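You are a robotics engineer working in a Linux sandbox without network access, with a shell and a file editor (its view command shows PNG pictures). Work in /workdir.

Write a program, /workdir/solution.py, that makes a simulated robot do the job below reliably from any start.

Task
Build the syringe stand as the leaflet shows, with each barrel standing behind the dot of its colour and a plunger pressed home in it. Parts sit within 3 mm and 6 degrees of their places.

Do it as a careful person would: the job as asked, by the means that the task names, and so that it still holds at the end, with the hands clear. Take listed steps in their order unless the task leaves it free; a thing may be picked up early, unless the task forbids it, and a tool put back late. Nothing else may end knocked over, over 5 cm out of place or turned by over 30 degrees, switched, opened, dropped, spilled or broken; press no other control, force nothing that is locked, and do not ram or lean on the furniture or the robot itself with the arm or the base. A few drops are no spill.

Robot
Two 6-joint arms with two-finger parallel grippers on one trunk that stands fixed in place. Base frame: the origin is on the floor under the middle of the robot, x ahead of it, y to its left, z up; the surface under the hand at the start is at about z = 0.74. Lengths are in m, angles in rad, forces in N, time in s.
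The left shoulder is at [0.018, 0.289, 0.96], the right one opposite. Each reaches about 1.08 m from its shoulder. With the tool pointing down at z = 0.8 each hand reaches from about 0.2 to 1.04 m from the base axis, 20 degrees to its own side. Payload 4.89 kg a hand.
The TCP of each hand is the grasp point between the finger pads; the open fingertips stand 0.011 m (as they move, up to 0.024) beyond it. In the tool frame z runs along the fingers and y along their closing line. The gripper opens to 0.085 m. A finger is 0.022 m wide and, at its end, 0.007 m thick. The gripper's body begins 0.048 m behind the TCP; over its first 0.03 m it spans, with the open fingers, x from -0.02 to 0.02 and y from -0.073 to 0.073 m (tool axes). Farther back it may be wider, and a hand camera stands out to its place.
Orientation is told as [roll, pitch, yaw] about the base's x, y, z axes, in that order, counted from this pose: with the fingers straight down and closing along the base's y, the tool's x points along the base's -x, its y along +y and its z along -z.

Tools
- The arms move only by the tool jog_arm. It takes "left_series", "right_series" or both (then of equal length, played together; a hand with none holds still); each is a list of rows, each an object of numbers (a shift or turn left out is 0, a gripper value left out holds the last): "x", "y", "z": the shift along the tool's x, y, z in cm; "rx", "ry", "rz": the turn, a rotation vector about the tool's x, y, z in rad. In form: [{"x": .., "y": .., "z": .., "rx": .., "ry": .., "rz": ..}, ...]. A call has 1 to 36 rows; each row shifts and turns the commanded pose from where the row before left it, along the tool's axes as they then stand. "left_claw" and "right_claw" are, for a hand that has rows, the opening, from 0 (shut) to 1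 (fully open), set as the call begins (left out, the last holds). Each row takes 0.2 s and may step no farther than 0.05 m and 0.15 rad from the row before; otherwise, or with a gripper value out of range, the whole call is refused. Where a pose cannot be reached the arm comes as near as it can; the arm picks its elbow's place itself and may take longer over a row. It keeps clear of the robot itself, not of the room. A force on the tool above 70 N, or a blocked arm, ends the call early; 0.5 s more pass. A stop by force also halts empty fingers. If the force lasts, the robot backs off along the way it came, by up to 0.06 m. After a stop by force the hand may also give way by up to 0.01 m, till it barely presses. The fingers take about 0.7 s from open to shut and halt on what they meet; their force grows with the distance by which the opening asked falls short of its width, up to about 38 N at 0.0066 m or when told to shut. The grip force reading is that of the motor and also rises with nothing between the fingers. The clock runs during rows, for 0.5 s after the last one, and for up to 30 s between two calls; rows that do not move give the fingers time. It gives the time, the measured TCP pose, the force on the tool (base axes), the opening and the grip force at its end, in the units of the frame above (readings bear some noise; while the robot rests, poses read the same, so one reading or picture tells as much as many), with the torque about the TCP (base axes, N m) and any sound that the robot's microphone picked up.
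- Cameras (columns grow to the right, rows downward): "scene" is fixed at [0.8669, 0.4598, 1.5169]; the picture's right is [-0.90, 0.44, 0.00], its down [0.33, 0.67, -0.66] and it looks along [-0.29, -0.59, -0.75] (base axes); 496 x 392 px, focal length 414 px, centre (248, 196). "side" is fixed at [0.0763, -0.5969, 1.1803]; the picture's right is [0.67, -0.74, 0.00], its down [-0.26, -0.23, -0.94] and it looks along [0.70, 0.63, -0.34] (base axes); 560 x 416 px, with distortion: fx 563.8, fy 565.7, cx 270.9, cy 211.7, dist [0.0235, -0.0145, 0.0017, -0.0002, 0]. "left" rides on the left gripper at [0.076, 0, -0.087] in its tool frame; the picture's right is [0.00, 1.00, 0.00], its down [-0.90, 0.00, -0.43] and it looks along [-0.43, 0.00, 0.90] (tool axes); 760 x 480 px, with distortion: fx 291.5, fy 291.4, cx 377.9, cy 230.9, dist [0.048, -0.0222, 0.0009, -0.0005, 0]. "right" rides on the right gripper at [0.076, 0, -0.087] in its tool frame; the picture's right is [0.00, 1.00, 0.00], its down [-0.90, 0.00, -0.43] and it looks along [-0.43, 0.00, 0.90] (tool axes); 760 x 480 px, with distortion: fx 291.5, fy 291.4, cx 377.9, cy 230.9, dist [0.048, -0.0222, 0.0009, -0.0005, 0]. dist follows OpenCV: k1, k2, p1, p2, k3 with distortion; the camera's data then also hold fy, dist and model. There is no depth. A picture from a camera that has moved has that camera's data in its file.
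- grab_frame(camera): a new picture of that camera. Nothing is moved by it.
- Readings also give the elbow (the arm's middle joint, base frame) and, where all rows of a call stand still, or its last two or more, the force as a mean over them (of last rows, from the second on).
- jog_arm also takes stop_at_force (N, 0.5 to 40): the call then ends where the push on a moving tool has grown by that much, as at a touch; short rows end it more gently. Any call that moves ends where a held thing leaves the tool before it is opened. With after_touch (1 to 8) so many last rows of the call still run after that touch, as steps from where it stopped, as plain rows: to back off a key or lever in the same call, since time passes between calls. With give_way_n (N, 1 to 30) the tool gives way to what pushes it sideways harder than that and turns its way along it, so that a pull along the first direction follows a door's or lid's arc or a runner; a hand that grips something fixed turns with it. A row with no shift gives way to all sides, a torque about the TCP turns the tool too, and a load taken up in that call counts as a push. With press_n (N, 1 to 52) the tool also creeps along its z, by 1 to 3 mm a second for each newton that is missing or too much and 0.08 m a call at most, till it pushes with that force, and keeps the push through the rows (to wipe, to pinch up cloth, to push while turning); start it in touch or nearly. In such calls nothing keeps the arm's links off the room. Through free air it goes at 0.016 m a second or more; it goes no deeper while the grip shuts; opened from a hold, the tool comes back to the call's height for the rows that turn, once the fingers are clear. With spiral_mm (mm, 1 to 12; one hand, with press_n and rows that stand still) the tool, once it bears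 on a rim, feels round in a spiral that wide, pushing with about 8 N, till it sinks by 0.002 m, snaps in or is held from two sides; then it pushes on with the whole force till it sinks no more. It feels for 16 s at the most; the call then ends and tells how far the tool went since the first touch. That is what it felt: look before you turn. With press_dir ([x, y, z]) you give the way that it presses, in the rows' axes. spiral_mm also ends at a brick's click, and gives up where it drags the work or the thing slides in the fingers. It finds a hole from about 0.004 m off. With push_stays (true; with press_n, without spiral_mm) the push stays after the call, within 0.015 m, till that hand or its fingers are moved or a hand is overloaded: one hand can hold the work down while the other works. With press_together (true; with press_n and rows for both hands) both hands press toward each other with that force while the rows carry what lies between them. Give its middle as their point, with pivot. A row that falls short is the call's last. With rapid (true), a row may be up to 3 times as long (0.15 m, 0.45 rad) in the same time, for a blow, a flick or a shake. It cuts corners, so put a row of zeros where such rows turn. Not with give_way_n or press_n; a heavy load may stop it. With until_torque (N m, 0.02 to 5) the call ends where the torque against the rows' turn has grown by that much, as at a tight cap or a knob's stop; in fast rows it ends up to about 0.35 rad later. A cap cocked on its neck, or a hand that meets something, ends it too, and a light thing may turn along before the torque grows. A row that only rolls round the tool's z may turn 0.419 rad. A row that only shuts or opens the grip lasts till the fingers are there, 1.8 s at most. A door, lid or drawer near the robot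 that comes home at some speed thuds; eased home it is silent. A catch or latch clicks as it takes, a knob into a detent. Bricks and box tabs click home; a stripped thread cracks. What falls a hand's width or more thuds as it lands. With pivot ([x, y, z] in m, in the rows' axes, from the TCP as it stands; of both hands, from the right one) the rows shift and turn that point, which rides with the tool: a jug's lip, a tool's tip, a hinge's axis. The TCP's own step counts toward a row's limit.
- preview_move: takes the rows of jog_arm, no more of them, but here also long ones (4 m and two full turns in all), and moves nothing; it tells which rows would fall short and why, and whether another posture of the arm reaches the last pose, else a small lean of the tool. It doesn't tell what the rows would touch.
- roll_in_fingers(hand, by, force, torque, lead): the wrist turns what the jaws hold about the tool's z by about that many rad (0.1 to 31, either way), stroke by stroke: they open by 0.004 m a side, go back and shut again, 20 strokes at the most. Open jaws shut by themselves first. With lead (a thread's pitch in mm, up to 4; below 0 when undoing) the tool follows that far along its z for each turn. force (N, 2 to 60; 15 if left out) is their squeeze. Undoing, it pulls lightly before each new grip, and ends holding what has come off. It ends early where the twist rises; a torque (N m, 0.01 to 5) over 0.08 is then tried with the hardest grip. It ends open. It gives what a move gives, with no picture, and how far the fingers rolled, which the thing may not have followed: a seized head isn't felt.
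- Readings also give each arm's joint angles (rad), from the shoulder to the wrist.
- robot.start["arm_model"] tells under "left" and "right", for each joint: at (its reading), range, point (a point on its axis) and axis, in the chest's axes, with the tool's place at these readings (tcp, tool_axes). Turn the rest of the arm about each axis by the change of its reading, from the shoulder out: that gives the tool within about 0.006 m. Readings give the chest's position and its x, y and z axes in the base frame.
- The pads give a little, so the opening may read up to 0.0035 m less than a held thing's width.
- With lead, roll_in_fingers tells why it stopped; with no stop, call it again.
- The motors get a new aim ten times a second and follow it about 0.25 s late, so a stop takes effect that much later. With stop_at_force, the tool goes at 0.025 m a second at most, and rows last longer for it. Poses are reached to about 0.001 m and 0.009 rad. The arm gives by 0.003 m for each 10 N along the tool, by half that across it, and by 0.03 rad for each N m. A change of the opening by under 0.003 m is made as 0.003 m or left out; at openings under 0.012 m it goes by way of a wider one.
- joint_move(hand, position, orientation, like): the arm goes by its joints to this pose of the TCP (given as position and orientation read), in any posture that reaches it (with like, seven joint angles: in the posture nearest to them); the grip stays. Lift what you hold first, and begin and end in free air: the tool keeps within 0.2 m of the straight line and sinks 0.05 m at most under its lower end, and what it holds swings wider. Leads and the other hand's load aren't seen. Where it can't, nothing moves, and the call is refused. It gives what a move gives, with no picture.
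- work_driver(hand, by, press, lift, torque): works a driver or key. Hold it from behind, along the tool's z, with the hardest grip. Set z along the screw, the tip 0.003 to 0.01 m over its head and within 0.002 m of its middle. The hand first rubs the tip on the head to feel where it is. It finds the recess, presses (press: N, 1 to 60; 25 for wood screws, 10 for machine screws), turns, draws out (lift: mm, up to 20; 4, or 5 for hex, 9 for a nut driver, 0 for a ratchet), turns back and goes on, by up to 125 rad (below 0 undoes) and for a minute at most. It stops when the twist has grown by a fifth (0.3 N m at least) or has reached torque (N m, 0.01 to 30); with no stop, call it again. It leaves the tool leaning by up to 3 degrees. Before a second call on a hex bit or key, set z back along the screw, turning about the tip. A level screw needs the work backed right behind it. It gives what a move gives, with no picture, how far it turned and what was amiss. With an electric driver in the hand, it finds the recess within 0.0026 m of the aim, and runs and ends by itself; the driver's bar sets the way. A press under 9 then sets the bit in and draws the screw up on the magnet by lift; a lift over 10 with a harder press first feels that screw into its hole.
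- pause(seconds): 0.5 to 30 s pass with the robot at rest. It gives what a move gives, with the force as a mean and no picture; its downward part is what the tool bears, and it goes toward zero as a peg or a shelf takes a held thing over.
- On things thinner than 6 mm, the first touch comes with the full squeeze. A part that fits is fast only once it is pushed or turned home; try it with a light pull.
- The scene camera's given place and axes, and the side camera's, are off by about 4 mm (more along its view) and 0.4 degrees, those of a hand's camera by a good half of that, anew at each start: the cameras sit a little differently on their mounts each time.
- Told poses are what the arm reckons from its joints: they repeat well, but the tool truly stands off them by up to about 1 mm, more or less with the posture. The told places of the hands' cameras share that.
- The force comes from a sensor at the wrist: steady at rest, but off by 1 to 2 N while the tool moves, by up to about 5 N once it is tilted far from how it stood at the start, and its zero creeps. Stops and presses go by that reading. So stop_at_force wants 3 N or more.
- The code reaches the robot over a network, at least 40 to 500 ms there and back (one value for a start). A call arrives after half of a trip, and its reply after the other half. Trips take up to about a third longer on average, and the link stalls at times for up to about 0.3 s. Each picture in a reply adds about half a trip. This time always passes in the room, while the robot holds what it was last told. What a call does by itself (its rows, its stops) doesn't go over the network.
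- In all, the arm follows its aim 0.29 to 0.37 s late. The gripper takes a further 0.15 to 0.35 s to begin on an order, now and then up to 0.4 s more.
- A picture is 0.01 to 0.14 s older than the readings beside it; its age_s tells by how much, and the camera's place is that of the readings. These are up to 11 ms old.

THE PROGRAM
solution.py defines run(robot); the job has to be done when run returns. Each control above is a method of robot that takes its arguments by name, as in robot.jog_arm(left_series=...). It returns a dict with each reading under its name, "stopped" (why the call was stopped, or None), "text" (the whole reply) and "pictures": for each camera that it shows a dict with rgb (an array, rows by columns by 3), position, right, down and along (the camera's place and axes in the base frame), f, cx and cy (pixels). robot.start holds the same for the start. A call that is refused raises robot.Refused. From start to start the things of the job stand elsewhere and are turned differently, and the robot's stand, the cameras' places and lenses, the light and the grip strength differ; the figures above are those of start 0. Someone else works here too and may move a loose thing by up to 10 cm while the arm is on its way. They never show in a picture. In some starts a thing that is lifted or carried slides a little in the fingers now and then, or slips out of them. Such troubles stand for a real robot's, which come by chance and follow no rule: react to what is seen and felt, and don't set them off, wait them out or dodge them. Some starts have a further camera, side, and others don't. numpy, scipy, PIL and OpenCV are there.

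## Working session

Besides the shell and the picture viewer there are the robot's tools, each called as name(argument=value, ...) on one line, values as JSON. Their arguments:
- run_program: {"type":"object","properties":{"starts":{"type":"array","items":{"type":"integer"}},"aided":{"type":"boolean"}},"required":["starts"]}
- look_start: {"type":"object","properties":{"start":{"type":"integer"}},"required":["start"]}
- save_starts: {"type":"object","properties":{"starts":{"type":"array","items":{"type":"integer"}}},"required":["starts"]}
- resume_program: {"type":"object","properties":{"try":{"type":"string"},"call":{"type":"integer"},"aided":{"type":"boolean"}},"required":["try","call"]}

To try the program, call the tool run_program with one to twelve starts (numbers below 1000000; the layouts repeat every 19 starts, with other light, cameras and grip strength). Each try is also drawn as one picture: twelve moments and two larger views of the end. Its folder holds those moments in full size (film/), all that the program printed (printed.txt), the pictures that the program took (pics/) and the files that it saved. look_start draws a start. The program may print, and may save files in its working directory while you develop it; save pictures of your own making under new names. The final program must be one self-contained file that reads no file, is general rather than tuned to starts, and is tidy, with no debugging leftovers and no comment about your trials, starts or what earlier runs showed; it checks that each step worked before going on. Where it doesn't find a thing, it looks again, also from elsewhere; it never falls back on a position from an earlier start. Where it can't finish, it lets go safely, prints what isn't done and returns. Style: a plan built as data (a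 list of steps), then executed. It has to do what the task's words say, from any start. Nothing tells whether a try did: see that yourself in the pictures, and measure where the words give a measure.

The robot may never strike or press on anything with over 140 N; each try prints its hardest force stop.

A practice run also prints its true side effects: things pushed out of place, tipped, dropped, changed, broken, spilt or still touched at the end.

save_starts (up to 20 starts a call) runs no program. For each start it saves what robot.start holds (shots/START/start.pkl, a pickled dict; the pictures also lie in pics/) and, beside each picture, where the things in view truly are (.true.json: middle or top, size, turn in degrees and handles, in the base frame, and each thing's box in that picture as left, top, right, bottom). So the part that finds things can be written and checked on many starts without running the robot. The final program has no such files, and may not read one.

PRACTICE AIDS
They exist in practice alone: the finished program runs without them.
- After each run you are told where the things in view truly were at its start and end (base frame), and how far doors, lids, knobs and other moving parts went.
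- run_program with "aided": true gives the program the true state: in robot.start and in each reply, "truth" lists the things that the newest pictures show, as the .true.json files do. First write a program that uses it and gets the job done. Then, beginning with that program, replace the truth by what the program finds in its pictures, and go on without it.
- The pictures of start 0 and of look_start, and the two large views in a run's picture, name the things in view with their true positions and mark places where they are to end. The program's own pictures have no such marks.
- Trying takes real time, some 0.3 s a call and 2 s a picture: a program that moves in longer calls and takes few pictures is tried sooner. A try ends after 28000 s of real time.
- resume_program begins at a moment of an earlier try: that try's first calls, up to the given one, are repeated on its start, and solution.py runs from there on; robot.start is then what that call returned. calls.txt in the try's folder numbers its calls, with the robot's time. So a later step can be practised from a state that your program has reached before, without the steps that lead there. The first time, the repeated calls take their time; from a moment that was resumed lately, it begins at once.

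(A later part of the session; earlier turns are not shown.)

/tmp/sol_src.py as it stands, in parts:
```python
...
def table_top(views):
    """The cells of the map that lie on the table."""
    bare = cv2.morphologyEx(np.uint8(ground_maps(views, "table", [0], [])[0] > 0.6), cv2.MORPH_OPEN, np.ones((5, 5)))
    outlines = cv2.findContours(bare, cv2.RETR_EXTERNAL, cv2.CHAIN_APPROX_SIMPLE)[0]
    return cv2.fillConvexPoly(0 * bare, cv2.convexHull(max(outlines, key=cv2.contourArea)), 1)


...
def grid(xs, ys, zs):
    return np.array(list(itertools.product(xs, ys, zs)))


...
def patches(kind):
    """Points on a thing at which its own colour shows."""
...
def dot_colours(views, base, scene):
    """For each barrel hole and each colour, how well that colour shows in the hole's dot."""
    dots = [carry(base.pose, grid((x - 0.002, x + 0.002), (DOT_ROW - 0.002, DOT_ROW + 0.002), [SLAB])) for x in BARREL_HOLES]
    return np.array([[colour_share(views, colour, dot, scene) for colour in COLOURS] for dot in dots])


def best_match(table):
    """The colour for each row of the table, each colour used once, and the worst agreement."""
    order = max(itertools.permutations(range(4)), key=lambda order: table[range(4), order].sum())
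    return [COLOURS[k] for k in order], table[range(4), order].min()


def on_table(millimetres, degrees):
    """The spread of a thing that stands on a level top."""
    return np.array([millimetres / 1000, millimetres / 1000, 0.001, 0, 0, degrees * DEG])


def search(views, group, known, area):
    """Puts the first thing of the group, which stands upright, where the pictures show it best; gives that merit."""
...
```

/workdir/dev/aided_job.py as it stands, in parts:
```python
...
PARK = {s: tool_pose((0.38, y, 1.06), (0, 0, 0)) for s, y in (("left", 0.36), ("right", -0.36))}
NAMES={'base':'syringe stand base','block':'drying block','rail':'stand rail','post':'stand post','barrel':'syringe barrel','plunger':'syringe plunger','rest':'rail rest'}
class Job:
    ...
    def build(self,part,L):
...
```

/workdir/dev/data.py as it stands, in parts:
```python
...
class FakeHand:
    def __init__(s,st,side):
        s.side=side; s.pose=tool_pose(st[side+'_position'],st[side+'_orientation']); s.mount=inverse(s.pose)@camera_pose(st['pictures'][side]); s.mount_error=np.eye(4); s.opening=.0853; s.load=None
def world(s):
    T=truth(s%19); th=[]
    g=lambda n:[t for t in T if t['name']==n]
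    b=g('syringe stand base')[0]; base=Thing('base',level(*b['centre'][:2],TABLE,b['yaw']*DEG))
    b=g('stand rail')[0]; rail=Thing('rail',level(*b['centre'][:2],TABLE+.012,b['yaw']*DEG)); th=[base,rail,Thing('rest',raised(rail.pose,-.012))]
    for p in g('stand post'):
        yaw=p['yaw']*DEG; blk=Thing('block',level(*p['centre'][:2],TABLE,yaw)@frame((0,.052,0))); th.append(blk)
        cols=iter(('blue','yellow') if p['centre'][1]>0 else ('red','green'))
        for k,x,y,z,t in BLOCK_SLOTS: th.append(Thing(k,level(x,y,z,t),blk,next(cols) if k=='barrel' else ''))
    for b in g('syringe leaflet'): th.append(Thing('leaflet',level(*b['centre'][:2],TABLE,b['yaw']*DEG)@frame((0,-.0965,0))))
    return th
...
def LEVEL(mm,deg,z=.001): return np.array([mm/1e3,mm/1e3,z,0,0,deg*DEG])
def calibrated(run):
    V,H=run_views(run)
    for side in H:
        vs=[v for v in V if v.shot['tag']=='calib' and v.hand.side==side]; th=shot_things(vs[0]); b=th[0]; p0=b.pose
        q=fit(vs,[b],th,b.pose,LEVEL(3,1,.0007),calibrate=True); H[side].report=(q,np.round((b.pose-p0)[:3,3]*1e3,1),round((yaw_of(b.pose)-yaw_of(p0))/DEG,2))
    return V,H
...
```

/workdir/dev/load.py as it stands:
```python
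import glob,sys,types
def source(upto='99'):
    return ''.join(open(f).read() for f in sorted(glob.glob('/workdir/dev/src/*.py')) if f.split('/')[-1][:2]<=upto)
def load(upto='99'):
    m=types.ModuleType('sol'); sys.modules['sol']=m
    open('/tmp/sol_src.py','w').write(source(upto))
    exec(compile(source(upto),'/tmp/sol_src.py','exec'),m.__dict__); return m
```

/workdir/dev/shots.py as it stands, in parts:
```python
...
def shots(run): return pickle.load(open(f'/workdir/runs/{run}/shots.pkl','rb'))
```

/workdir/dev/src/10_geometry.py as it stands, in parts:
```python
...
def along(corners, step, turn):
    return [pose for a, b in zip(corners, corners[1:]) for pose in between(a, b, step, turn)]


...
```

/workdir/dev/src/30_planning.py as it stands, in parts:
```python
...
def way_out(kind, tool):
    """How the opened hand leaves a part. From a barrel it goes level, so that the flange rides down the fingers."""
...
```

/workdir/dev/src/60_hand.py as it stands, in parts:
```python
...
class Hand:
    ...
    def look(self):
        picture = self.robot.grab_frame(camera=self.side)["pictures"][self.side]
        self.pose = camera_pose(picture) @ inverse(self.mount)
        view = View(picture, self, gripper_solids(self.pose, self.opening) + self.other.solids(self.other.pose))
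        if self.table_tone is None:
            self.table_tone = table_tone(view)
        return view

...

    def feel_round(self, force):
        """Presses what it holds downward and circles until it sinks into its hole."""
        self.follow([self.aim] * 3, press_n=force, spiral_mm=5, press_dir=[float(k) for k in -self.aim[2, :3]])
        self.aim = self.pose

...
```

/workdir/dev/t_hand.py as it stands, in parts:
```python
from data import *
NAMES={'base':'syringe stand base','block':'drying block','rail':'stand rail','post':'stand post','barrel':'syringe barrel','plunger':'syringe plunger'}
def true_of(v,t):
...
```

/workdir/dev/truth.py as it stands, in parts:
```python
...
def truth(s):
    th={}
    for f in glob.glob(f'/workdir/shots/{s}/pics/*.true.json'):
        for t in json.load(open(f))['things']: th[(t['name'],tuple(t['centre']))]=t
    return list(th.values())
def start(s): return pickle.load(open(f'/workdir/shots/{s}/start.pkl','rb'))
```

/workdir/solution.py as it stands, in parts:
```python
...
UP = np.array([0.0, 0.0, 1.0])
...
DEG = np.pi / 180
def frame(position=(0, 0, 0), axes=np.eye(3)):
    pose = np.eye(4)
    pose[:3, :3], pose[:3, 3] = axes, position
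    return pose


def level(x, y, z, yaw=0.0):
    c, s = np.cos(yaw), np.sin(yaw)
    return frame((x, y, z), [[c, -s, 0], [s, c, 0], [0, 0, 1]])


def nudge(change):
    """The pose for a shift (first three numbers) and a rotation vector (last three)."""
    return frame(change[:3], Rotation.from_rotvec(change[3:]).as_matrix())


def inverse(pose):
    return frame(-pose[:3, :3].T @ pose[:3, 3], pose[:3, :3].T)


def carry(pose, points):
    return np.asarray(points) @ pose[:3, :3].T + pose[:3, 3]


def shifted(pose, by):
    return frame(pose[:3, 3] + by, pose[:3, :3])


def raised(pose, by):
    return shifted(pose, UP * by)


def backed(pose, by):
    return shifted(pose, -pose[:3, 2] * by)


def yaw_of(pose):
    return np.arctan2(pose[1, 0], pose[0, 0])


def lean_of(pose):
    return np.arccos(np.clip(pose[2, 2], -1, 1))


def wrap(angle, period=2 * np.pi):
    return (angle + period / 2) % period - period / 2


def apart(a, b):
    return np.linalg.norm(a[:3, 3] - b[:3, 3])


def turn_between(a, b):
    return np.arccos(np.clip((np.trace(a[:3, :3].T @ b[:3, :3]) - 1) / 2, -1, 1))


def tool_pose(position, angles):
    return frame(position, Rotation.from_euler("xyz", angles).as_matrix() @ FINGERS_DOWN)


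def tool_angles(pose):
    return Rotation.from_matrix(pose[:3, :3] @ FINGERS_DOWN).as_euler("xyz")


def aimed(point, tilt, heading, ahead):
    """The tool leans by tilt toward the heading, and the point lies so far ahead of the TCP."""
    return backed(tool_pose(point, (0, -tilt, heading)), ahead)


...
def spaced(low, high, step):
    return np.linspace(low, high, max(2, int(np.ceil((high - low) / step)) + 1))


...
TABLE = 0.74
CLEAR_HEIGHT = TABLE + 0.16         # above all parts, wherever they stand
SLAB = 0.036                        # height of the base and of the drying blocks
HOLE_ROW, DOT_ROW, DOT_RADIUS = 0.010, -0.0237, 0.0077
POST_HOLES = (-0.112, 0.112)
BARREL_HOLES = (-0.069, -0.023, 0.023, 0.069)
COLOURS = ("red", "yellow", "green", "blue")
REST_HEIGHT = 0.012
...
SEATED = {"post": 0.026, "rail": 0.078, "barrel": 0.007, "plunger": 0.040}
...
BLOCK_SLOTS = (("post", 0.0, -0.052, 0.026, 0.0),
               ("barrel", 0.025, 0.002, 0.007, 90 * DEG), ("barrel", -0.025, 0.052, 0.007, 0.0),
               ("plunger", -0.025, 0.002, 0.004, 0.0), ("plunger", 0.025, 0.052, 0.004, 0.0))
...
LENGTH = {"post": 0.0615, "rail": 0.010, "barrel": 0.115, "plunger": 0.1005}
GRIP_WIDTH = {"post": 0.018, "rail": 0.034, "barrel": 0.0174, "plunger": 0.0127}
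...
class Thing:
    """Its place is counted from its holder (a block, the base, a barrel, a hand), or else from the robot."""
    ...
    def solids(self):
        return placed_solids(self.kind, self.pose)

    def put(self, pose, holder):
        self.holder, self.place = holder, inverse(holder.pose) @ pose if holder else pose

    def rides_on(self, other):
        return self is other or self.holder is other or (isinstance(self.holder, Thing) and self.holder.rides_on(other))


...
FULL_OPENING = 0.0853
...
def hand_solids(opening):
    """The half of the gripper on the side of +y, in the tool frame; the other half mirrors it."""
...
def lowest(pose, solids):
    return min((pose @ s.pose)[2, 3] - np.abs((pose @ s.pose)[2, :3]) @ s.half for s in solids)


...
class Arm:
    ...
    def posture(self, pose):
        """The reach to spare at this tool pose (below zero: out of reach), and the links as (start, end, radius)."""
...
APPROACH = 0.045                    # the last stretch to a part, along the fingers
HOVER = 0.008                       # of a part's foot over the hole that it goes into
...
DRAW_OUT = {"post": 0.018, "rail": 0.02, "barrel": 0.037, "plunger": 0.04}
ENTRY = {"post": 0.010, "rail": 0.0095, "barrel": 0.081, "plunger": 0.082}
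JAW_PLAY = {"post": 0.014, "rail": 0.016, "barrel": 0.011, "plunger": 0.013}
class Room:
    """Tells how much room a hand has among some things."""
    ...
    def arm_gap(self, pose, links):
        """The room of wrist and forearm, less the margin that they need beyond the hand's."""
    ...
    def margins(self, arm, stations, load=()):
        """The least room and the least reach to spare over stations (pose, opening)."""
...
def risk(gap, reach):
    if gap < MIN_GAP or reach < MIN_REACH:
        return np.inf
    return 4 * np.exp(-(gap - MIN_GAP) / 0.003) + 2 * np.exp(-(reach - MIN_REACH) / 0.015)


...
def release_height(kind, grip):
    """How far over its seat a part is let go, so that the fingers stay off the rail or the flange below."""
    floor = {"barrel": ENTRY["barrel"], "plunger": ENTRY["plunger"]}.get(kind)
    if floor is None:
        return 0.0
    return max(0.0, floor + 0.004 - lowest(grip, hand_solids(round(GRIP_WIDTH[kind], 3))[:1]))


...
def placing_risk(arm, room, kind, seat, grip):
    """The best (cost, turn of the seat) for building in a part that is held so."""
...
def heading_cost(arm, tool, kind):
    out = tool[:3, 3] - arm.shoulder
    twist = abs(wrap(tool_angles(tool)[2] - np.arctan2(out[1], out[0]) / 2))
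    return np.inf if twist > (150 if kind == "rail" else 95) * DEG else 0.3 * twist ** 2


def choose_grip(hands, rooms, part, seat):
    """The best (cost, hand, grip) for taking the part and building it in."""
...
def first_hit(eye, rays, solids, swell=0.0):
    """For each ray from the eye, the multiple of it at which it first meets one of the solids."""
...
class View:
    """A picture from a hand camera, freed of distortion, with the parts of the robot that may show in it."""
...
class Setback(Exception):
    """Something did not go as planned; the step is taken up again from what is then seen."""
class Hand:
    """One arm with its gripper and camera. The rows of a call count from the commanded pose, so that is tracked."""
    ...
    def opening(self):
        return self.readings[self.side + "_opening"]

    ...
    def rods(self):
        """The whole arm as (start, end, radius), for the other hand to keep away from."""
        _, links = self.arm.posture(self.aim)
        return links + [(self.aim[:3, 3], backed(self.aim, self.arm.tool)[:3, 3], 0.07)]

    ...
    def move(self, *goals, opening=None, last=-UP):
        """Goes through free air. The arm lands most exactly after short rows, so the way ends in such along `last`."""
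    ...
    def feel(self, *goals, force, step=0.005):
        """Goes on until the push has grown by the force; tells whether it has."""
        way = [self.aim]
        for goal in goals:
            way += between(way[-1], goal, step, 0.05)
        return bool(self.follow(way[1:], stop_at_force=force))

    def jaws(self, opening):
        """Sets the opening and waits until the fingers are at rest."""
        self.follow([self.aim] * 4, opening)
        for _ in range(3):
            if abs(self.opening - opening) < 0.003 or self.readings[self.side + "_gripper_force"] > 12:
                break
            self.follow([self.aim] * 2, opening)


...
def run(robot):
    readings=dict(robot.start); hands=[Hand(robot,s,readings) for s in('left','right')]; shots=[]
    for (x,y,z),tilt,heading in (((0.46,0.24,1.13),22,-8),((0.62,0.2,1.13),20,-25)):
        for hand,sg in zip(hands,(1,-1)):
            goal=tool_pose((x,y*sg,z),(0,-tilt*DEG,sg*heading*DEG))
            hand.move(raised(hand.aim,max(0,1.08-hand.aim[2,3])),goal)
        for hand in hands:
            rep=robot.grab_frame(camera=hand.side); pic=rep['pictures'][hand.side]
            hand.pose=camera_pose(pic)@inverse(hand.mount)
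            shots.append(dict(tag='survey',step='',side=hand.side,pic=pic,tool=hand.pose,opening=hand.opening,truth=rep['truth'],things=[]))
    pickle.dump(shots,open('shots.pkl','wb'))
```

```bash
cd /workdir/dev; cat > src/70_workplace.py <<'E'
# ---------------------------------------------------------------------------------------------------- finding one's way

PARTS = ("post", "rail", "barrel", "plunger")
FOUND = 0.25                        # the least merit of a thing that is truly there
# Poses of the left hand, which the right one mirrors: position, tilt, heading.
PARKED = ((0.38, 0.36, 1.06), 0, 0)
OVERVIEWS = ((((0.46, 0.24, 1.13), 22, -8), ((0.62, 0.20, 1.13), 20, -25)),
             (((0.42, 0.38, 1.15), 28, -20), ((0.70, 0.30, 1.17), 10, -55)))
CALIBRATION = ((10, -10), (0, -70), (0, 60), (40, -25), (25, 20))


def mirrored(hand, position, tilt, heading):
    return tool_pose(np.multiply(position, (1, hand.sign, 1)), (0, -tilt * DEG, hand.sign * heading * DEG))


def kit():
    """The things to be found, in groups: one that stands on the table, and what it bears."""
    groups = [[Thing(kind, np.eye(4))] for kind in ("base", "block", "block", "rest", "leaflet")]
    for block in groups[1:3]:
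        block += [Thing(kind, level(*place), block[0]) for kind, *place in BLOCK_SLOTS]
    groups[3].append(Thing("rail", level(0, 0, REST_HEIGHT), groups[3][0]))
    return groups


class Workplace:
    """The two hands, what is known of the things, and the ways to move among them and to look at them."""

    def __init__(self, robot):
        readings = dict(robot.start)
        self.hands = left, right = [Hand(robot, side, readings) for side in ("left", "right")]
        left.other, right.other = right, left
        self.things, self.base, self.holes = [], None, {}
        self.anchor = np.eye(4)

    def all(self, *kinds):
        return [thing for thing in self.things if thing.kind in kinds]

    def group(self, thing):
        return [thing] + [other for other in self.things if other is not thing and other.rides_on(thing)]

    def room(self, *without, rods=()):
        return Room([thing for thing in self.things if thing not in without], rods)

    # ------------------------------------------------------------------------------------------------ getting about

    def lifted_clear(self, hand, pose, extra=0.0):
        low = lowest(pose, hand_solids(round(hand.opening, 3)) + hand.load_solids)
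        return raised(pose, max(0, CLEAR_HEIGHT + extra - low))

    def route(self, hand, goal, mind_other=True):
        """The corners of a free way to the goal, if there is one. Longer ways lead over the tops of the parts."""
        room = self.room(hand.load, rods=hand.other.rods(hand.other.aim) if mind_other else ())

        def gap(pose):
            spare, links = hand.arm.posture(pose)
            return min(room.gap(pose, hand.opening, hand.load_solids), room.arm_gap(pose, links)) if spare > 0.003 else -1

        def over(pose, extra, back):
            inward = (hand.arm.shoulder - pose[:3, 3]) * (1, 1, 0)
            return shifted(self.lifted_clear(hand, pose, extra), back * inward / np.linalg.norm(inward))

        ways = [[goal]] if apart(hand.aim, goal) < 0.03 else []
        ways += [[over(hand.aim, extra, back * (k & 1)), over(goal, extra, back * (k >> 1)), goal]
                 for extra in (0, 0.05, 0.14) for back, k in ((0, 0), (0.04, 1), (0.04, 2), (0.04, 3), (0.12, 3))]
        first, last, best = gap(hand.aim), gap(goal), (-0.003, None)
        for way in ways if last > 0 else ():
            worst = np.inf
            for pose in along([hand.aim] + way, 0.012, 0.1):
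                needed = min(0.012, first + apart(pose, hand.aim) / 8, last + apart(pose, goal) / 8)
                worst = min(worst, gap(pose) - needed)
                if worst < best[0]:
                    break
            if worst > -0.0005:
                return way
            best = max(best, (worst, way), key=lambda entry: entry[0])
        return best[1]

    def travel(self, hand, goal, last=-UP):
        """Takes the hand to the goal; an idle hand that is in the way goes aside first."""
        way = self.route(hand, goal)
        if way is None and not hand.other.load and self.route(hand, goal, mind_other=False):
            aside = self.route(hand.other, mirrored(hand.other, *PARKED), mind_other=False)
            if aside:
                hand.other.move(*aside)
                way = self.route(hand, goal)
        if way is None:
            raise Setback(f"there is no free way for the {hand.side} hand")
        hand.move(*way, last=last)

    def stand_off(self, hand, tool, point):
        """Takes the hand, turned like the tool pose, to where it is clear of the parts and its camera sees the point."""
        pose, (_, pitch, heading) = self.lifted_clear(hand, tool, 0.007), tool_angles(tool)
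        ahead, eye = np.array([np.cos(heading), np.sin(heading), 0]), (pose @ hand.mount)[:3, 3]
        back = np.clip((eye[2] - point[2]) * np.tan(min(7 * DEG - pitch, 70 * DEG)) - (point - eye) @ ahead, 0, 0.1)
        room, inward = self.room(hand.load), (hand.arm.shoulder - point) * (1, 1, 0)
        for inset, share, lift in itertools.product((0, 0.03, 0.06, 0.1, 0.15, 0.2), (1, 0.5, 0), (0, 0.06, 0.12)):
            goal = shifted(pose, inset * inward - share * back * ahead + lift * UP)
            gap, reach = room.margins(hand.arm, [(goal, max(hand.opening, 0.05))], hand.load_solids)
            if gap > 0.01 and reach > 0.015:
                return self.travel(hand, goal)
        raise Setback(f"the {hand.side} hand has no place to look from")

    # ------------------------------------------------------------------------------------------------ looking round

    def overview(self, poses):
        views = []
        for pose, hand in itertools.product(poses, self.hands):
            if not hand.load:
                self.travel(hand, mirrored(hand, *pose))
                views.append(hand.look())
        return views

    def survey(self):
        """Finds all things and reads their colours."""
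        views = []
        for hand in self.hands:
            hand.move(raised(hand.aim, max(0, 1.08 - hand.aim[2, 3])), last=UP)
        for poses in OVERVIEWS:
            self.things, missing = [], []
            views += self.overview(poses)
            area = table_top(views)
            for group in kit():
                found = search(views, group, self.things, area) > FOUND
                (self.things if found else missing).extend(group)
            if not missing:
                break
        if any(thing.kind != "leaflet" for thing in missing):
            raise Setback(f"the {missing[0].name} was not found")
        self.base, barrels = self.things[0], self.all("barrel")
        colours, _ = best_match(np.array([[shows(views, barrel, self.things, c) for c in COLOURS] for barrel in barrels]))
        for barrel, colour in zip(barrels, colours):
            barrel.colour = colour
        close = [view for hand in self.hands for view in self.calibrate(hand)]
        colours, agreement = best_match(dot_colours(close, self.base, self.things))
        if agreement < 0.3:
            raise Setback("the dots on the base could not be read")
        self.holes = dict(zip(colours, BARREL_HOLES))
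        for thing in self.all("block", "rest", "leaflet"):
            fit(views, self.group(thing), self.things, thing.pose, on_table(4, 1))

    def calibrate(self, hand):
        """Finds how the camera sits on the hand, from pictures of the base taken from several sides."""
        views, middle = [], carry(self.base.pose, SLAB * UP)
        for tilt, heading in CALIBRATION:
            self.stand_off(hand, mirrored(hand, middle * (1, hand.sign, 1), tilt, heading), middle)
            views.append(hand.look())
        hand.mount_error = np.eye(4)
        fit(views, [self.base], self.things, self.base.pose, on_table(6, 2))
        fit(views, [self.base], self.things, self.base.pose, on_table(3, 1), calibrate=True)
        if min(fit([view], [self.base], self.things, self.base.pose, on_table(0.3, 0.1) / 3) for view in views) < 0.35:
            hand.mount_error = np.eye(4)
            raise Setback("the base did not stay where it was")
        return views

    def track(self, views, thing, spread):
        """Measures anew where a thing stands."""
        place, group = thing.place, [thing] if thing is self.base else self.group(thing)
        merit = fit(views, group, self.things, thing.pose, spread) * shows(views, thing, self.things)
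        if merit < FOUND:
            thing.place = place
            raise Setback(f"the {thing.name} is not where it was")

    # ------------------------------------------------------------------------------------------------ two views

    def watch(self, hand, tool, seat):
        """Takes the idle hand to where its camera sees the seat from the side while this hand works there."""
        watcher, point = hand.other, np.r_[seat[:2, 3], TABLE + 0.11]
        room = self.room(hand.load, rods=hand.rods(hand.aim) + hand.rods(tool) + hand.rods(raised(tool, 0.1)))
        in_way = [solid for thing in self.things if thing is not hand.load for solid in thing.solids]
        in_way += hand.solids(raised(tool, 0.06))
        sights = [carry(seat, grid([0], [0], spaced(0.04, 0.16, 0.01))), carry(self.base.pose, patches("base") + 0.002 * UP)]

        def cost(pose):
            eye, gaze = (pose @ watcher.mount)[:3, 3], backed(pose, -0.1)[:3, 3] - pose[:3, 3]
            gap, reach = room.margins(watcher.arm, [(pose, FULL_OPENING)])
            if gap < 0.012 or reach < 0.02 or turn_between(pose, watching(watcher, point, point - eye)) > 9 * DEG:
                return np.inf
            hidden = sum(np.mean(first_hit(eye, points - eye, in_way) < 1) for points in sights)
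            return 1.5 * np.cos(np.arctan2(gaze[1], gaze[0]) - tool_angles(tool)[2]) ** 2 + hidden + 4 * np.linalg.norm(point - eye)

        options = [watching(watcher, point, distance * tool_pose((0, 0, 0), (0, -slant * DEG, heading * DEG))[:3, 2])
                   for distance in (0.33, 0.39, 0.47) for slant in (50, 40) for heading in range(-120, 121, 15)]
        best = min(options, key=cost)
        if np.isinf(cost(best)):
            raise Setback(f"the {watcher.side} hand has no place to watch from")
        if cost(watcher.aim) > cost(best) + 0.3:
            self.travel(watcher, best)
        if watcher.opening < 0.07:
            watcher.jaws(FULL_OPENING)

    def first_views(self, hand):
        """The hand measures the base. The arms disagree a little, so the watcher's picture is anchored on that."""
        own, side = hand.look(), hand.other.look()
        self.track([own], self.base, on_table(4, 1.5))
        measured = self.base.place
        try:
            self.track([side], self.base, on_table(2.5, 0.4) + (0, 0, 0.001, 0.1 * DEG, 0.1 * DEG, 0))
            self.anchor = side.correction = measured @ inverse(self.base.place)
        finally:
            self.base.place = measured
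        return [own, side]

    def views(self, hand):
        """New pictures from both hands, the watcher's anchored as before."""
        own, side = hand.look(), hand.other.look()
        side.correction = self.anchor
        self.track([own, side], self.base, on_table(1.5, 0.5))
        return [own, side]

    def measure_load(self, hand, views):
        """Measures how the part lies between the fingers; it may have slid there or swung round the grip."""
        part, held, found = hand.load, hand.load.pose, []
        if hand.opening < 0.7 * GRIP_WIDTH[part.kind]:
            raise Setback(f"the {part.name} has slipped out")
        across, axis = hand.pose[:3, 1], held[:3, 2]
        pivot = frame(backed(hand.pose, -0.012)[:3, 3],
                      Rotation.align_vectors([axis, across], [UP, (0, 1, 0)], (10, 1))[0].as_matrix())
        spread = np.array([0.002, 0.0005, 0.003, 0.7 * DEG, 3 * DEG, (0.5 if part.kind == "rail" else 1.5) * DEG])
        for swings in ((0, -7, 7), [k * side for k in range(15, 91, 8) for side in (-1, 1)]):
            for swing in swings:
                part.put(pivot @ nudge([0, 0, 0, 0, swing * DEG, 0]) @ inverse(pivot) @ held, hand)
                fit(views, [part], self.things, pivot, spread * (2, 1, 2, 1, 1, 1))
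                merit = fit(views, [part], self.things, pivot, spread / 2) * shows(views, part, self.things)
                found.append((merit * (1.1 if swing == 0 else 1), part.place))
            merit, part.place = max(found, key=lambda entry: entry[0])
            if merit > 1.5 * FOUND:
                break
        if merit < FOUND:
            part.put(held, hand)
            raise Setback(f"the {part.name} cannot be made out in the hand")


def watching(hand, point, sight):
    """The tool pose at which the hand's camera sees the point along the line of sight, well clear of the fingers."""
    tool = tool_pose((0, 0, 0), (0, 10 * DEG - np.arctan2(np.hypot(*sight[:2]), -sight[2]), np.arctan2(sight[1], sight[0])))
    return shifted(tool, point - sight - (tool @ hand.mount)[:3, 3])


E
cat > src/80_job.py <<'E'
# ---------------------------------------------------------------------------------------------------- the skills

IN_PLACE, SQUARE = 0.003, 3.5 * DEG
PRESS_POINT = (0.010, 0, 0.0235)    # the edge of the shut fingertips, in the tool frame
SETTLED = np.array([0.001, 0.001, 0.003, 1.5 * DEG, 1.5 * DEG, 0])      # how a part may sit once it is let go


@dataclass(eq=False)
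class Step:
    """Something to do with a part whose seat lies so far along the base."""
    action: str
    part: Thing
    hole: float
    done: bool = False
    setbacks: int = 0

    def __str__(self):
        return f"{self.action.replace('_', ' ')} the {self.part.name}"


class Builder(Workplace):
    """What the hands can do with the parts. Each action checks its result and raises Setback if that is amiss."""

    def __init__(self, robot):
        super().__init__(robot)
        self.chance = np.random.default_rng(0)

    def seat(self, step):
        return self.base.pose @ level(step.hole, HOLE_ROW, SEATED[step.part.kind])

    def mate(self, step):
        """The part that this one goes into: the rail for a barrel, a barrel for a plunger."""
        kind = {"barrel": "rail", "plunger": "barrel"}.get(step.part.kind)
        return min(self.all(kind), key=lambda thing: apart(thing.pose, self.seat(step)), default=None)

    def mouth(self, step):
        """The seat, shifted by the play that the rail or the barrel has taken."""
        seat, mate = self.seat(step), self.mate(step)
        if mate is None:
            return seat
        if mate.kind == "barrel":
            offset = carry(mate.pose, LENGTH["barrel"] * UP) - seat[:3, 3]
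        else:
            offset = min(carry(mate.pose, grid(BARREL_HOLES, [0], [0])) - seat[:3, 3], key=np.linalg.norm) / 2
        return shifted(seat, offset * (1, 1, 0))

    def misfit(self, step):
        """How far the part's middle is from its place, and how far the part leans."""
        middle = LENGTH[step.part.kind] / 2 * UP
        return np.linalg.norm(carry(step.part.pose, middle) - carry(self.seat(step), middle)), lean_of(step.part.pose)

    def skew(self, part):
        return wrap(yaw_of(part.pose) - yaw_of(self.base.pose), np.pi)

    def measure_seated(self, views, part):
        """Measures a part that stands in the base; tells whether it is there at all."""
        spread = SETTLED * (0.3 if part.kind == "rail" else 1, 1, 1, 1, 0.3 if part.kind == "rail" else 1, 1)
        spread[5] = {"barrel": 7 * DEG, "rail": 0.5 * DEG}.get(part.kind, 0)
        pivot = part.pose @ frame(LENGTH[part.kind] / 2 * UP)
        return fit(views, [part], self.things, pivot, spread) * shows(views, part, self.things) > FOUND

    # ------------------------------------------------------------------------------------------------ building in

    def build_in(self, step):
        part = step.part
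        if part.holder not in self.hands:
            _, hand, grip = choose_grip(self.hands, self.room(part), part, self.seat(step),
                                        whim=lambda: self.chance.uniform(0, 0.4 * step.setbacks))
            if hand is None:
                raise Setback(f"no grip on the {part.name} has room")
            self.fetch(hand, part, grip)
        hand = part.holder
        self.bring(hand, step)
        for attempt in range(4):
            self.line_up(hand, step)
            if self.insert(hand, step, attempt):
                return self.let_go(hand, step)
            hand.move(raised(hand.aim, self.seat(step)[2, 3] + ENTRY[part.kind] + HOVER - part.pose[2, 3]), last=UP, step=0.015)
            self.measure_load(hand, self.views(hand))
        raise Setback(f"the {part.name} does not go in")

    def fetch(self, hand, part, grip):
        kind, stand = part.kind, part.holder if part.holder and part.holder.kind == "block" else part
        self.stand_off(hand, part.pose @ grip, np.r_[part.pose[:2, 3], TABLE + SLAB])
        hand.jaws(GRIP_WIDTH[kind] + JAW_PLAY[kind])
        views = [hand.look()]
        self.track(views, stand, on_table(4, 1.5))
        self.travel(hand, backed(part.pose @ grip, APPROACH), last=(part.pose @ grip)[:3, 2])
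        views.append(hand.look())
        self.track(views[1:], stand, on_table(1, 0.3))
        if stand is not part:
            self.track(views, part, np.array([0.0003, 0.0003, 0.0003, 2 * DEG, 2 * DEG, 0]))
        tool = part.pose @ grip
        if hand.feel(backed(tool, APPROACH - 0.005), tool, force=5) and apart(hand.pose, tool) > 0.003:
            hand.move(backed(tool, APPROACH), last=-tool[:3, 2], step=0.01)
            raise Setback(f"the fingers met something on their way to the {part.name}")
        hand.jaws(0)
        if abs(hand.opening - GRIP_WIDTH[kind]) > 0.004:
            hand.jaws(GRIP_WIDTH[kind] + JAW_PLAY[kind])
            hand.move(backed(tool, APPROACH), last=-tool[:3, 2], step=0.01)
            raise Setback(f"the fingers did not close on the {part.name}")
        out = part.pose[:3, 2] if part.holder else UP
        part.put(part.pose, hand)
        hand.load = part
        hand.move(shifted(hand.aim, (DRAW_OUT[kind] + 0.01) * out), last=out, step=0.015)

    def seated_tool(self, hand, step):
        """The tool pose at which the part, held as it is, would sit in its place."""
        grip, mouth = inverse(hand.load.place), self.mouth(step)
        cost, turn = placing_risk(hand.arm, self.room(hand.load), hand.load.kind, mouth, grip)
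        if np.isinf(cost):
            raise Setback(f"the {hand.load.name} cannot be built in as it is held")
        return mouth @ level(0, 0, 0, turn) @ grip

    def bring(self, hand, step):
        tool = self.seated_tool(hand, step)
        self.stand_off(hand, tool, np.r_[self.seat(step)[:2, 3], TABLE + SLAB])
        self.watch(hand, tool, self.seat(step))
        views = self.first_views(hand)
        if self.mate(step) and not self.measure_seated(views, self.mate(step)):
            raise Setback(f"the {self.mate(step).name} is not in its place")
        self.measure_load(hand, views)

    def line_up(self, hand, step):
        """Holds the part upright just over its place, as both cameras see it."""
        part = hand.load
        for attempt in range(4):
            hover = raised(self.seated_tool(hand, step), ENTRY[part.kind] + HOVER)
            if attempt and apart(hover, hand.pose) < 0.003 and turn_between(hover, hand.pose) < 0.6 * (1 + attempt) * DEG:
                return
            self.travel(hand, hover)
            self.measure_load(hand, self.views(hand))

    def insert(self, hand, step, attempt):
        """Lowers the part into its place; tells whether it went in far enough to be let go."""
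        part, mouth = hand.load, self.mouth(step)
        height = mouth[2, 3] + release_height(part.kind, inverse(part.place))
        aside = (mouth[:3, 3] - carry(part.pose, 0.029 * (part.kind == "barrel") * UP)) * (1, 1, 0)
        down = part.pose[2, 3] - height + 0.003 * (part.kind in ("post", "rail"))
        hand.feel(shifted(hand.aim, aside - 0.003 * UP), shifted(hand.aim, aside - down * UP), force=4, step=0.0025)
        if part.pose[2, 3] > height + 0.003 and (part.kind == "post" or attempt > 1):
            hand.feel_round(8 if part.kind == "post" else 4)
        self.measure_load(hand, self.views(hand))
        return part.pose[2, 3] < height + (0.003 if part.kind in ("post", "rail") else 0.008)

    def let_go(self, hand, step):
        part = hand.load
        hand.jaws(GRIP_WIDTH[part.kind] + 0.7 * JAW_PLAY[part.kind])
        part.put(self.mouth(step) @ level(0, 0, 0, yaw_of(part.pose) - yaw_of(self.base.pose)), self.base)
        hand.load = None
        way = way_out(part.kind, hand.aim)
        hand.move(*way, last=-hand.aim[:3, 2], step=0.006)
        if not self.measure_seated(self.views(hand), part):
            raise Setback(f"the {part.name} is not in its place")
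        distance, lean = self.misfit(step)
        if distance > IN_PLACE + 0.002 * (part.kind == "plunger") or lean > 4 * DEG:
            raise Setback(f"the {part.name} does not sit right")

    # ------------------------------------------------------------------------------------------------ finishing

    def square(self, step):
        """Turns a barrel so that its flange lies along the rail."""

    def press(self, step):
        """Presses a plunger home with the shut fingertips."""
        top, room = carry(step.part.pose, LENGTH["plunger"] * UP), self.room(step.part, self.mate(step))
        options = []
        for hand, tilt, heading in itertools.product(self.hands, (30, 40, 20), range(-60, 61, 15)):
            tool = aimed(top, tilt * DEG, heading * DEG, 0) @ frame(np.negative(PRESS_POINT))
            cost = (abs(tilt - 30) / 30 + heading_cost(hand.arm, tool, np.pi) + 2 * abs(top[1] - hand.arm.shoulder[1])
                    + risk(*room.margins(hand.arm, [(tool, 0.0), (raised(tool, 0.03), 0.0)])))
            options.append((cost + self.chance.uniform(0, 0.4 * step.setbacks), hand, tool))
        _, hand, tool = min(options, key=lambda option: option[0])
        grip = inverse(step.part.pose) @ tool
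        self.stand_off(hand, tool, np.r_[top[:2], TABLE + SLAB])
        self.track([hand.look()], self.base, on_table(4, 1.5))
        hand.jaws(0)
        tool = step.part.pose @ grip
        self.travel(hand, raised(tool, 0.012))
        hand.sounds.clear()
        hand.feel(raised(tool, 0.004), force=4)
        touched = hand.feel(raised(tool, -0.03), force=20, step=0.0015)
        reached = carry(hand.pose, PRESS_POINT)[2] - self.seat(step)[2, 3] - LENGTH["plunger"]
        hand.move(raised(hand.aim, 0.025), last=UP)
        if not ("snap" in "".join(hand.sounds) or touched and abs(reached) < 0.002 and step.setbacks):
            raise Setback("the plunger did not snap home")
        step.part.put(shifted(step.part.pose, (self.seat(step)[2, 3] - step.part.pose[2, 3]) * UP), step.part.holder)

    def recover(self):
        raise RuntimeError("no recovery yet")

    def withdraw(self):
        for hand in self.hands:
            self.travel(hand, mirrored(hand, *PARKED))


E
cat > src/90_plan.py <<'E'
# ---------------------------------------------------------------------------------------------------- the plan

MOST_SETBACKS = 6                   # at any one step


def make_plan(builder):
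    """The steps in the leaflet's order. Parts that stand in front in their block are taken first."""
    def right_to_left(holes):
        return sorted(holes, key=lambda x: carry(builder.base.pose, (x, 0, 0))[1])

    posts = sorted(builder.all("post"), key=lambda post: post.pose[1, 3])
    barrels = sorted(builder.all("barrel"), key=lambda barrel: barrel.place[1, 3])
    plungers = sorted(builder.all("plunger"), key=lambda plunger: (plunger.holder.pose[1, 3], plunger.place[1, 3]))
    holes = right_to_left(BARREL_HOLES)
    plungers = list(zip(plungers, (holes[1], holes[0], holes[2], holes[3])))
    return ([Step("build_in", post, hole) for post, hole in zip(posts, right_to_left(POST_HOLES))]
            + [Step("build_in", rail, 0.0) for rail in builder.all("rail")]
            + [Step(action, barrel, builder.holes[barrel.colour]) for action in ("build_in", "square") for barrel in barrels]
            + [Step(action, plunger, hole) for action in ("build_in", "press") for plunger, hole in plungers])


def next_step(plan, hands):
    """The first open step. Among steps of its sort, one whose part is in a hand or that has failed less comes first."""
    waiting = [step for step in plan if not step.done and step.setbacks < MOST_SETBACKS]
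    alike = [step for step in waiting if (step.action, step.part.kind) == (waiting[0].action, waiting[0].part.kind)]
    return min(alike, key=lambda step: (step.part.holder not in hands, step.setbacks // 2), default=None)


def run(robot):
    builder = Builder(robot)
    builder.survey()
    plan = make_plan(builder)
    while step := next_step(plan, builder.hands):
        try:
            getattr(builder, step.action)(step)
            step.done = True
        except Setback as setback:
            print(f"Setback while trying to {step}: {setback}.")
            step.setbacks += 1
            builder.recover()
    builder.withdraw()
E
cat > hooks.py <<'E'


# ======================================================================== dev hooks
import pickle, time, traceback, functools
NAMES={'base':'syringe stand base','block':'drying block','rail':'stand rail','post':'stand post','barrel':'syringe barrel','plunger':'syringe plunger','rest':'rail rest'}
class D: shots=[]; truth={}; log=open('log.txt','w'); job=None; step=''; where=[]; now=0; calls=0; fits=[]; mute=0
def L(*a): print('%6.1f %3d'%(D.now,D.calls),*a,file=D.log,flush=True)
def mid(t): return carry(t.pose,(0,0,{'base':.018,'block':.018,'rest':.006}.get(t.kind,LENGTH.get(t.kind,0)/2)))
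def true_of(t):
    m=[u for u in D.truth.get('now',[]) if u['name']==NAMES.get(t.kind)]
    return min(m,key=lambda u:np.linalg.norm(u['centre']-mid(t))) if m else None
def err(t):
    u=true_of(t)
    if u is None: return ''
    e=mid(t)-u['centre']; s='err %5.1f %5.1f %5.1f'%tuple(e*1e3)
    b=D.job.base
    if t.kind in PARTS and b is not None and true_of(b) is not None and np.linalg.norm(mid(t)-mid(b))<.3: s+=' rel %5.1f %5.1f %5.1f'%tuple((e-mid(b)+true_of(b)['centre'])*1e3)
    if t.kind in('base','block','rail','barrel'): s+=' dyaw %.1f'%(wrap(yaw_of(t.pose)-u['yaw']*DEG,np.pi)/DEG)
    if t.kind in PARTS: s+=' lean %.1f/%s'%(lean_of(t.pose)/DEG,u['tilt'])
    return s
class Spy:
    def __init__(s,r): s.r=r; s.start=r.start; s.Refused=r.Refused
    def __getattr__(s,k):
        f=getattr(s.r,k)
        def g(**kw):
            rep=f(**kw); D.calls+=1; D.now=rep.get('time',D.now) or D.now
            if k=='grab_frame' and 'truth' in rep:
                D.truth[kw['camera']]=(D.calls,rep['truth'])
                D.truth['now']=list({(u['name'],tuple(u['centre'])):u for side in('left','right') if side in D.truth and D.truth[side][0]>=D.calls-1 for u in D.truth[side][1]}.values())
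            if rep.get('stopped') or rep.get('heard'):
                side='left' if 'left_series' in kw else 'right'
                L('      *',str(rep.get('stopped'))[:70],rep.get('heard') or '',rep.get(side+'_force'),rep.get(side+'_position'))
            return rep
        return g
def wrapm(cls,name,after=None,before=None):
    f=getattr(cls,name)
    @functools.wraps(f)
    def g(self,*a,**k):
        if before: before(self,*a,**k)
        D.where.append(name)
        try:
            r=f(self,*a,**k)
        except Setback as e:
            if not getattr(e,'told',0): e.told=1; L('!!!!',name,e,'fits',np.round(D.fits[-3:],2))
            raise
        finally: D.where.pop()
        if after: after(self,r,*a,**k)
        return r
    setattr(cls,name,g)
_fit=fit
def fit(*a,**k):
    q=_fit(*a,**k); D.fits.append(q); return q
_shows=shows
def shows(*a,**k):
    q=_shows(*a,**k); D.fits.append(q); return q
def qs(): return 'q %.2f c %.2f'%tuple(D.fits[-2:])
def shot(h,v):
    th=D.job.things
    D.shots.append(dict(tag='/'.join(D.where),step=D.step,side=h.side,call=D.calls,pic=D.pic,tool=h.pose,opening=h.opening,other=(h.other.pose,h.other.opening),truth=D.truth.get(h.side,(0,[]))[1],time=D.now,
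        mount_error=h.mount_error,table_tone=h.table_tone,anchor=D.job.anchor,solids=[(s.pose,s.half,s.round) for s in v.robot_solids],
        things=[(t.kind,t.colour,t.pose,th.index(t.holder) if isinstance(t.holder,Thing) else (t.holder.side if t.holder else None)) for t in th]))
_vi=View.__init__
def vi(self,picture,*a): D.pic=picture; _vi(self,picture,*a)
View.__init__=vi
wrapm(Hand,'look',lambda h,v:shot(h,v))
def ang(p): return '%.3f %.3f %.3f'%tuple(p[:3,3])+' r%.0f t%.0f h%.0f'%tuple(tool_angles(p)/DEG*(1,-1,1))
wrapm(Workplace,'survey',lambda s,r:[L('  ',t.name,err(t)) for t in s.all('base','block','rest','leaflet')])
wrapm(Workplace,'calibrate',lambda s,r,h:L('  calib',h.side,np.round(D.fits[-7:],2),np.round(h.mount_error[:3,3]*1e3,1),err(s.base)))
wrapm(Workplace,'track',lambda s,r,v,t,sp:L('    track',''.join(x.hand.side[0] for x in v),t.name,qs(),err(t)))
def ml(s,r,h,v):
    L('    load',len(D.fits)-D.n0,'q',np.round(np.array(D.fits[D.n0:]).reshape(-1,3)[:3,1:].ravel(),2),'moved %.1f %.1f'%(apart(D.p0,h.load.pose)*1e3,turn_between(D.p0,h.load.pose)/DEG),err(h.load),'op',h.opening)
def mlb(s,h,v): D.n0=len(D.fits); D.p0=h.load.pose
wrapm(Workplace,'measure_load',ml,mlb)
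wrapm(Workplace,'watch',lambda s,r,h,*a:L('    watch',ang(h.other.aim)))
for n in('first_views','views','travel','stand_off','overview'): wrapm(Workplace,n)
wrapm(Builder,'measure_seated',lambda s,r,v,p:L('    seated',p.name,qs(),err(p),'skew %.1f'%(s.skew(p)/DEG)))
wrapm(Builder,'fetch',lambda s,r,h,p,g:L('  fetched op',h.opening),lambda s,h,p,g:L('  fetch',h.side,ang(p.pose@g),'ahead %.1f'%(1e3*np.linalg.norm(g[:2,3])/max(np.linalg.norm(g[:2,2]),1e-3))))
wrapm(Builder,'insert',lambda s,r,h,st,a:L('  insert',r,ang(h.pose),'height %.1f'%((st.part.pose[2,3]-s.seat(st)[2,3])*1e3)))
wrapm(Hand,'feel_round',None,lambda h,f:L('    spiral'))
def stepb(s,st): D.step=str(st); L('==',st,st.hole)
for n in ('build_in','square','press','inspect'):
    if hasattr(Builder,n): wrapm(Builder,n,None,stepb)
for n in ('bring','line_up','let_go','recover','seek','lay_down','take_stock','put_aside'):
    if hasattr(Builder,n): wrapm(Builder,n,None,(lambda n:lambda s,*a,**k:L('  '+n))(n))
_init=Builder.__init__
def init(self,robot): D.job=self; _init(self,robot)
Builder.__init__=init
_run=run
def verdict(robot):
    T={}
    for c in('scene','left','right'):
        for u in robot.grab_frame(camera=c).get('truth',[]): T[u['name'],tuple(u['centre'])]=u
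    T=list(T.values()); B=[u for u in T if u['name']==NAMES['base']]
    if not B: return
    b=level(*B[0]['centre'][:2],TABLE,B[0]['yaw']*DEG); out=[]; ok=True
    for kind,holes in(('post',POST_HOLES),('rail',(0,)),('barrel',BARREL_HOLES),('plunger',BARREL_HOLES)):
        for x in holes:
            c=carry(b,(x,HOLE_ROW,SEATED[kind]+LENGTH[kind]/2)); m=[u for u in T if u['name']==NAMES[kind]]
            if not m: out.append('?'); continue
            u=min(m,key=lambda u:np.linalg.norm(u['centre']-c)); d=np.linalg.norm(u['centre']-c)*1e3; y=wrap(u['yaw']*DEG-yaw_of(b),np.pi)/DEG if kind in('rail','barrel') else 0
            ok&=bool(d<3 and abs(y)<6 and min(u['tilt'],180-u['tilt'])<6); out.append('%s%.1f'%(kind[:2],d)+('/%.0f'%y if kind=='barrel' else ''))
    print('VERDICT',ok,' '.join(out)); L('VERDICT',ok,' '.join(out))
def run(robot):
    robot=Spy(robot)
    try: _run(robot)
    except Exception as e:
        L(traceback.format_exc()); print('CRASH',D.step,repr(e)[:200])
    finally:
        for s in D.shots: s['pic']=dict(s['pic'])
        pickle.dump(D.shots,open('shots.pkl','wb')); verdict(robot); L('cpu %.0f'%time.process_time())
E
cat > build.sh <<'E'
#!/bin/sh
# usage: build.sh [extra files]   (dev build with hooks);  build.sh final
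cd /workdir
if [ "$1" = final ]; then cat dev/src/*.py > solution.py; else cat dev/src/*.py dev/hooks.py "$@" > solution.py; fi
python -m py_compile solution.py
E
chmod +x build.sh
cat > t_plan.py <<'E'
import os; os.environ['UPTO']='99'
from data import *
import time
class R: pass
def fake(s):
    r=R(); r.start=start(s); b=Builder(r); b.things=world(s); b.base=b.things[0]; b.holes=dict(zip(COLOURS,BARREL_HOLES)); b.things[1].put(b.things[1].pose,b.things[2])
    LE={4:(.99,-.04,-92),5:(.81,.2,-84),7:(.89,.06,-79),8:(.86,.06,-93),9:(1.07,-.1,-91),10:(.93,-.11,-111),11:(.99,0,-95),12:(1.07,.02,-76),13:(1.07,.07,-89)}
    if s in LE: b.things.append(Thing('leaflet',level(*LE[s][:2],TABLE,LE[s][2]*DEG)))
    b.moves=0
    def follow(h,poses,opening=None,**o):
        h.pose=h.aim=poses[-1]; b.moves+=1
        if opening is not None: h.readings[h.side+'_opening']=max(opening,GRIP_WIDTH[b.kind]) if not opening else opening; h.readings[h.side+'_gripper_force']=30
    for h in b.hands: h.follow=follow.__get__(h); h.look=lambda:None; h.aim=h.pose=mirrored(h,*OVERVIEWS[0][1])
    b.track=lambda *a:None; b.first_views=b.views=lambda h:None; b.measure_load=lambda *a:None; b.measure_seated=lambda *a:True
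    return b
if __name__=='__main__':
  for s in map(int,sys.argv[1:]):
    b=fake(s); t0=time.time(); out=[]; mid=carry(b.base.pose,SLAB*UP)
    for h in b.hands:
        for tilt,heading in CALIBRATION:
            try: b.stand_off(h,mirrored(h,mid*(1,h.sign,1),tilt,heading),mid)
            except Setback as e: out.append('CAL %s'%e)
    for st in make_plan(b):
        p=st.part; b.kind=p.kind
        try:
            if st.action=='press': st.setbacks=0; b.press(st)
            elif st.action=='build_in':
                c,h,g=choose_grip(b.hands,b.room(p),p,b.seat(st))
                if h is None: raise Setback('NONE')
                a=tool_angles(p.pose@g)/DEG; b.fetch(h,p,g); b.bring(h,st); b.line_up(h,st); b.insert(h,st,0); a2=tool_angles(h.aim)/DEG; w=tool_angles(h.other.aim)/DEG
                out.append('%s%.1f t%.0f %.0f>%.0f w%.0f/%.0f'%(h.side[0],c,-a[1],a[2],a2[2],w[2]-a2[2],100*np.linalg.norm((h.other.aim@h.other.mount)[:3,3]-np.r_[b.seat(st)[:2,3],.85]))); b.let_go(h,st)
        except Setback as e:
            if 'snap' in str(e): continue
            out.append('!!%s %s'%(st,e)); p.put(b.seat(st),b.base)
            for h in b.hands: h.load=None; h.aim=h.pose=mirrored(h,*PARKED)
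    print(s,'%.0fs'%(time.time()-t0),b.moves,'|'.join(out),flush=True)
E
python t_plan.py 0 5 12
```

```text
0 28s 157 r1.6 t30 24>12 w-102/33|l1.8 t30 -18>12 w93/39|l1.2 t-0 -85>-78 w123/39|l3.0 t45 27>-78 w78/59|!!build in the red barrel there is no free way for the right hand|!!build in the yellow barrel the right hand has no place to watch from|r4.9 t40 24>12 w-102/33|r2.2 t50 9>12 w-87/39|r2.2 t50 9>12 w-87/43|l2.3 t50 -3>-48 w108/33|l2.4 t50 -3>-48 w108/36
5 31s 159 r1.8 t30 -13>4 w-109/33|l1.4 t30 12>4 w101/33|r1.2 t-0 84>94 w-124/39|l2.7 t50 57>-41 w101/33|!!build in the red barrel there is no free way for the right hand|!!build in the yellow barrel there is no free way for the left hand|r5.2 t40 -13>4 w-109/33|r2.5 t50 17>4 w-94/39|r2.4 t50 2>4 w-94/43|l2.2 t50 12>4 w86/39|l2.2 t50 -3>4 w86/43
12 22s 176 r1.5 t30 -2>6 w-81/39|l1.5 t30 -7>6 w69/39|l3.2 t30 -62>-84 w99/33|l2.6 t50 38>-39 w99/33|r3.1 t50 80>-1 w-74/39|l4.9 t40 -7>6 w69/39|r5.0 t40 -2>6 w-81/39|r2.4 t50 13>6 w-81/39|r2.2 t50 -2>6 w-81/42|l2.2 t50 -7>6 w69/39|l2.3 t50 -7>6 w69/42
```

```bash
cd /workdir/dev; cat > t_x.py <<'E'
from t_plan import *
import traceback
def ang(p): return '%.3f %.3f %.3f'%tuple(p[:3,3])+' r%.0f t%.0f h%.0f'%tuple(tool_angles(p)/DEG*(1,-1,1))
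for s in (0,5):
    b=fake(s)
    for st in make_plan(b)[:7]:
        p=st.part; b.kind=p.kind
        try:
            c,h,g=choose_grip(b.hands,b.room(p),p,b.seat(st))
            tr=b.travel
            def travel(hand,goal,last=None): b.g=(hand,goal); Builder.travel(b,hand,goal)
            b.travel=travel
            b.fetch(h,p,g); b.bring(h,st); b.line_up(h,st); b.insert(h,st,0); b.let_go(h,st)
        except Setback as e:
            print(s,st,e,[f.name for f in traceback.extract_tb(e.__traceback__)]); h,goal=b.g; print(ang(h.aim),'->',ang(goal),'other',ang(h.other.aim),h.opening)
            for r in (b.room(h.load),b.room(h.load,rods=h.other.rods(h.other.aim))):
              for q in(h.aim,goal): sp,li=h.arm.posture(q); print('   %.3f %.4f %.4f %.4f'%(sp,r.gap(q,h.opening),r.gap(q,h.opening,h.load_solids),r.arm_gap(q,li)))
            p.put(b.seat(st),b.base)
            for h in b.hands: h.load=None; h.aim=h.pose=mirrored(h,*PARKED)
E
python t_x.py
```

```text
0 build in the red barrel there is no free way for the right hand ['<module>', 'fetch', 'travel', 'travel']
0.753 -0.350 0.923 r0 t45 h69 -> 0.742 -0.380 0.872 r0 t45 h69 other 0.762 -0.095 0.875 r0 t45 h-78 0.028399999999999998
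   0.276 0.0360 0.0360 0.0133
   0.275 0.0042 0.0042 -0.0088
   0.276 0.0360 0.0360 0.0133
   0.275 0.0042 0.0042 -0.0088
0 build in the yellow barrel the right hand has no place to watch from ['<module>', 'bring', 'watch']
0.684 -0.141 1.000 r-0 t45 h50 -> 0.684 -0.141 1.000 r-0 t45 h50 other 0.380 -0.360 1.060 r0 t-0 h0 0.0174
   0.036 0.2361 0.0858 0.2908
   0.036 0.2361 0.0858 0.2908
   0.036 0.2361 0.0858 0.0466
   0.036 0.2361 0.0858 0.0466
5 build in the red barrel there is no free way for the right hand ['<module>', 'bring', 'stand_off', 'travel', 'travel']
0.735 -0.198 0.887 r0 t45 h47 -> 0.613 0.195 1.000 r0 t45 h-26 other 0.380 0.360 1.060 r0 t-0 h0 0.0174
   0.219 0.0318 0.0180 0.1620
   0.103 0.2361 0.1049 0.2981
   0.219 0.0318 0.0180 0.1620
   0.103 0.2361 0.1049 -0.0339
5 build in the yellow barrel there is no free way for the left hand ['<module>', 'fetch', 'travel', 'travel']
0.725 0.361 0.933 r0 t40 h-123 -> 0.740 0.385 0.871 r0 t40 h-123 other 0.380 -0.360 1.060 r0 t-0 h0 0.028399999999999998
   0.128 0.0452 0.0452 0.0165
   0.125 0.0022 0.0022 -0.0048
   0.128 0.0452 0.0452 0.0165
   0.125 0.0022 0.0022 -0.0048
```

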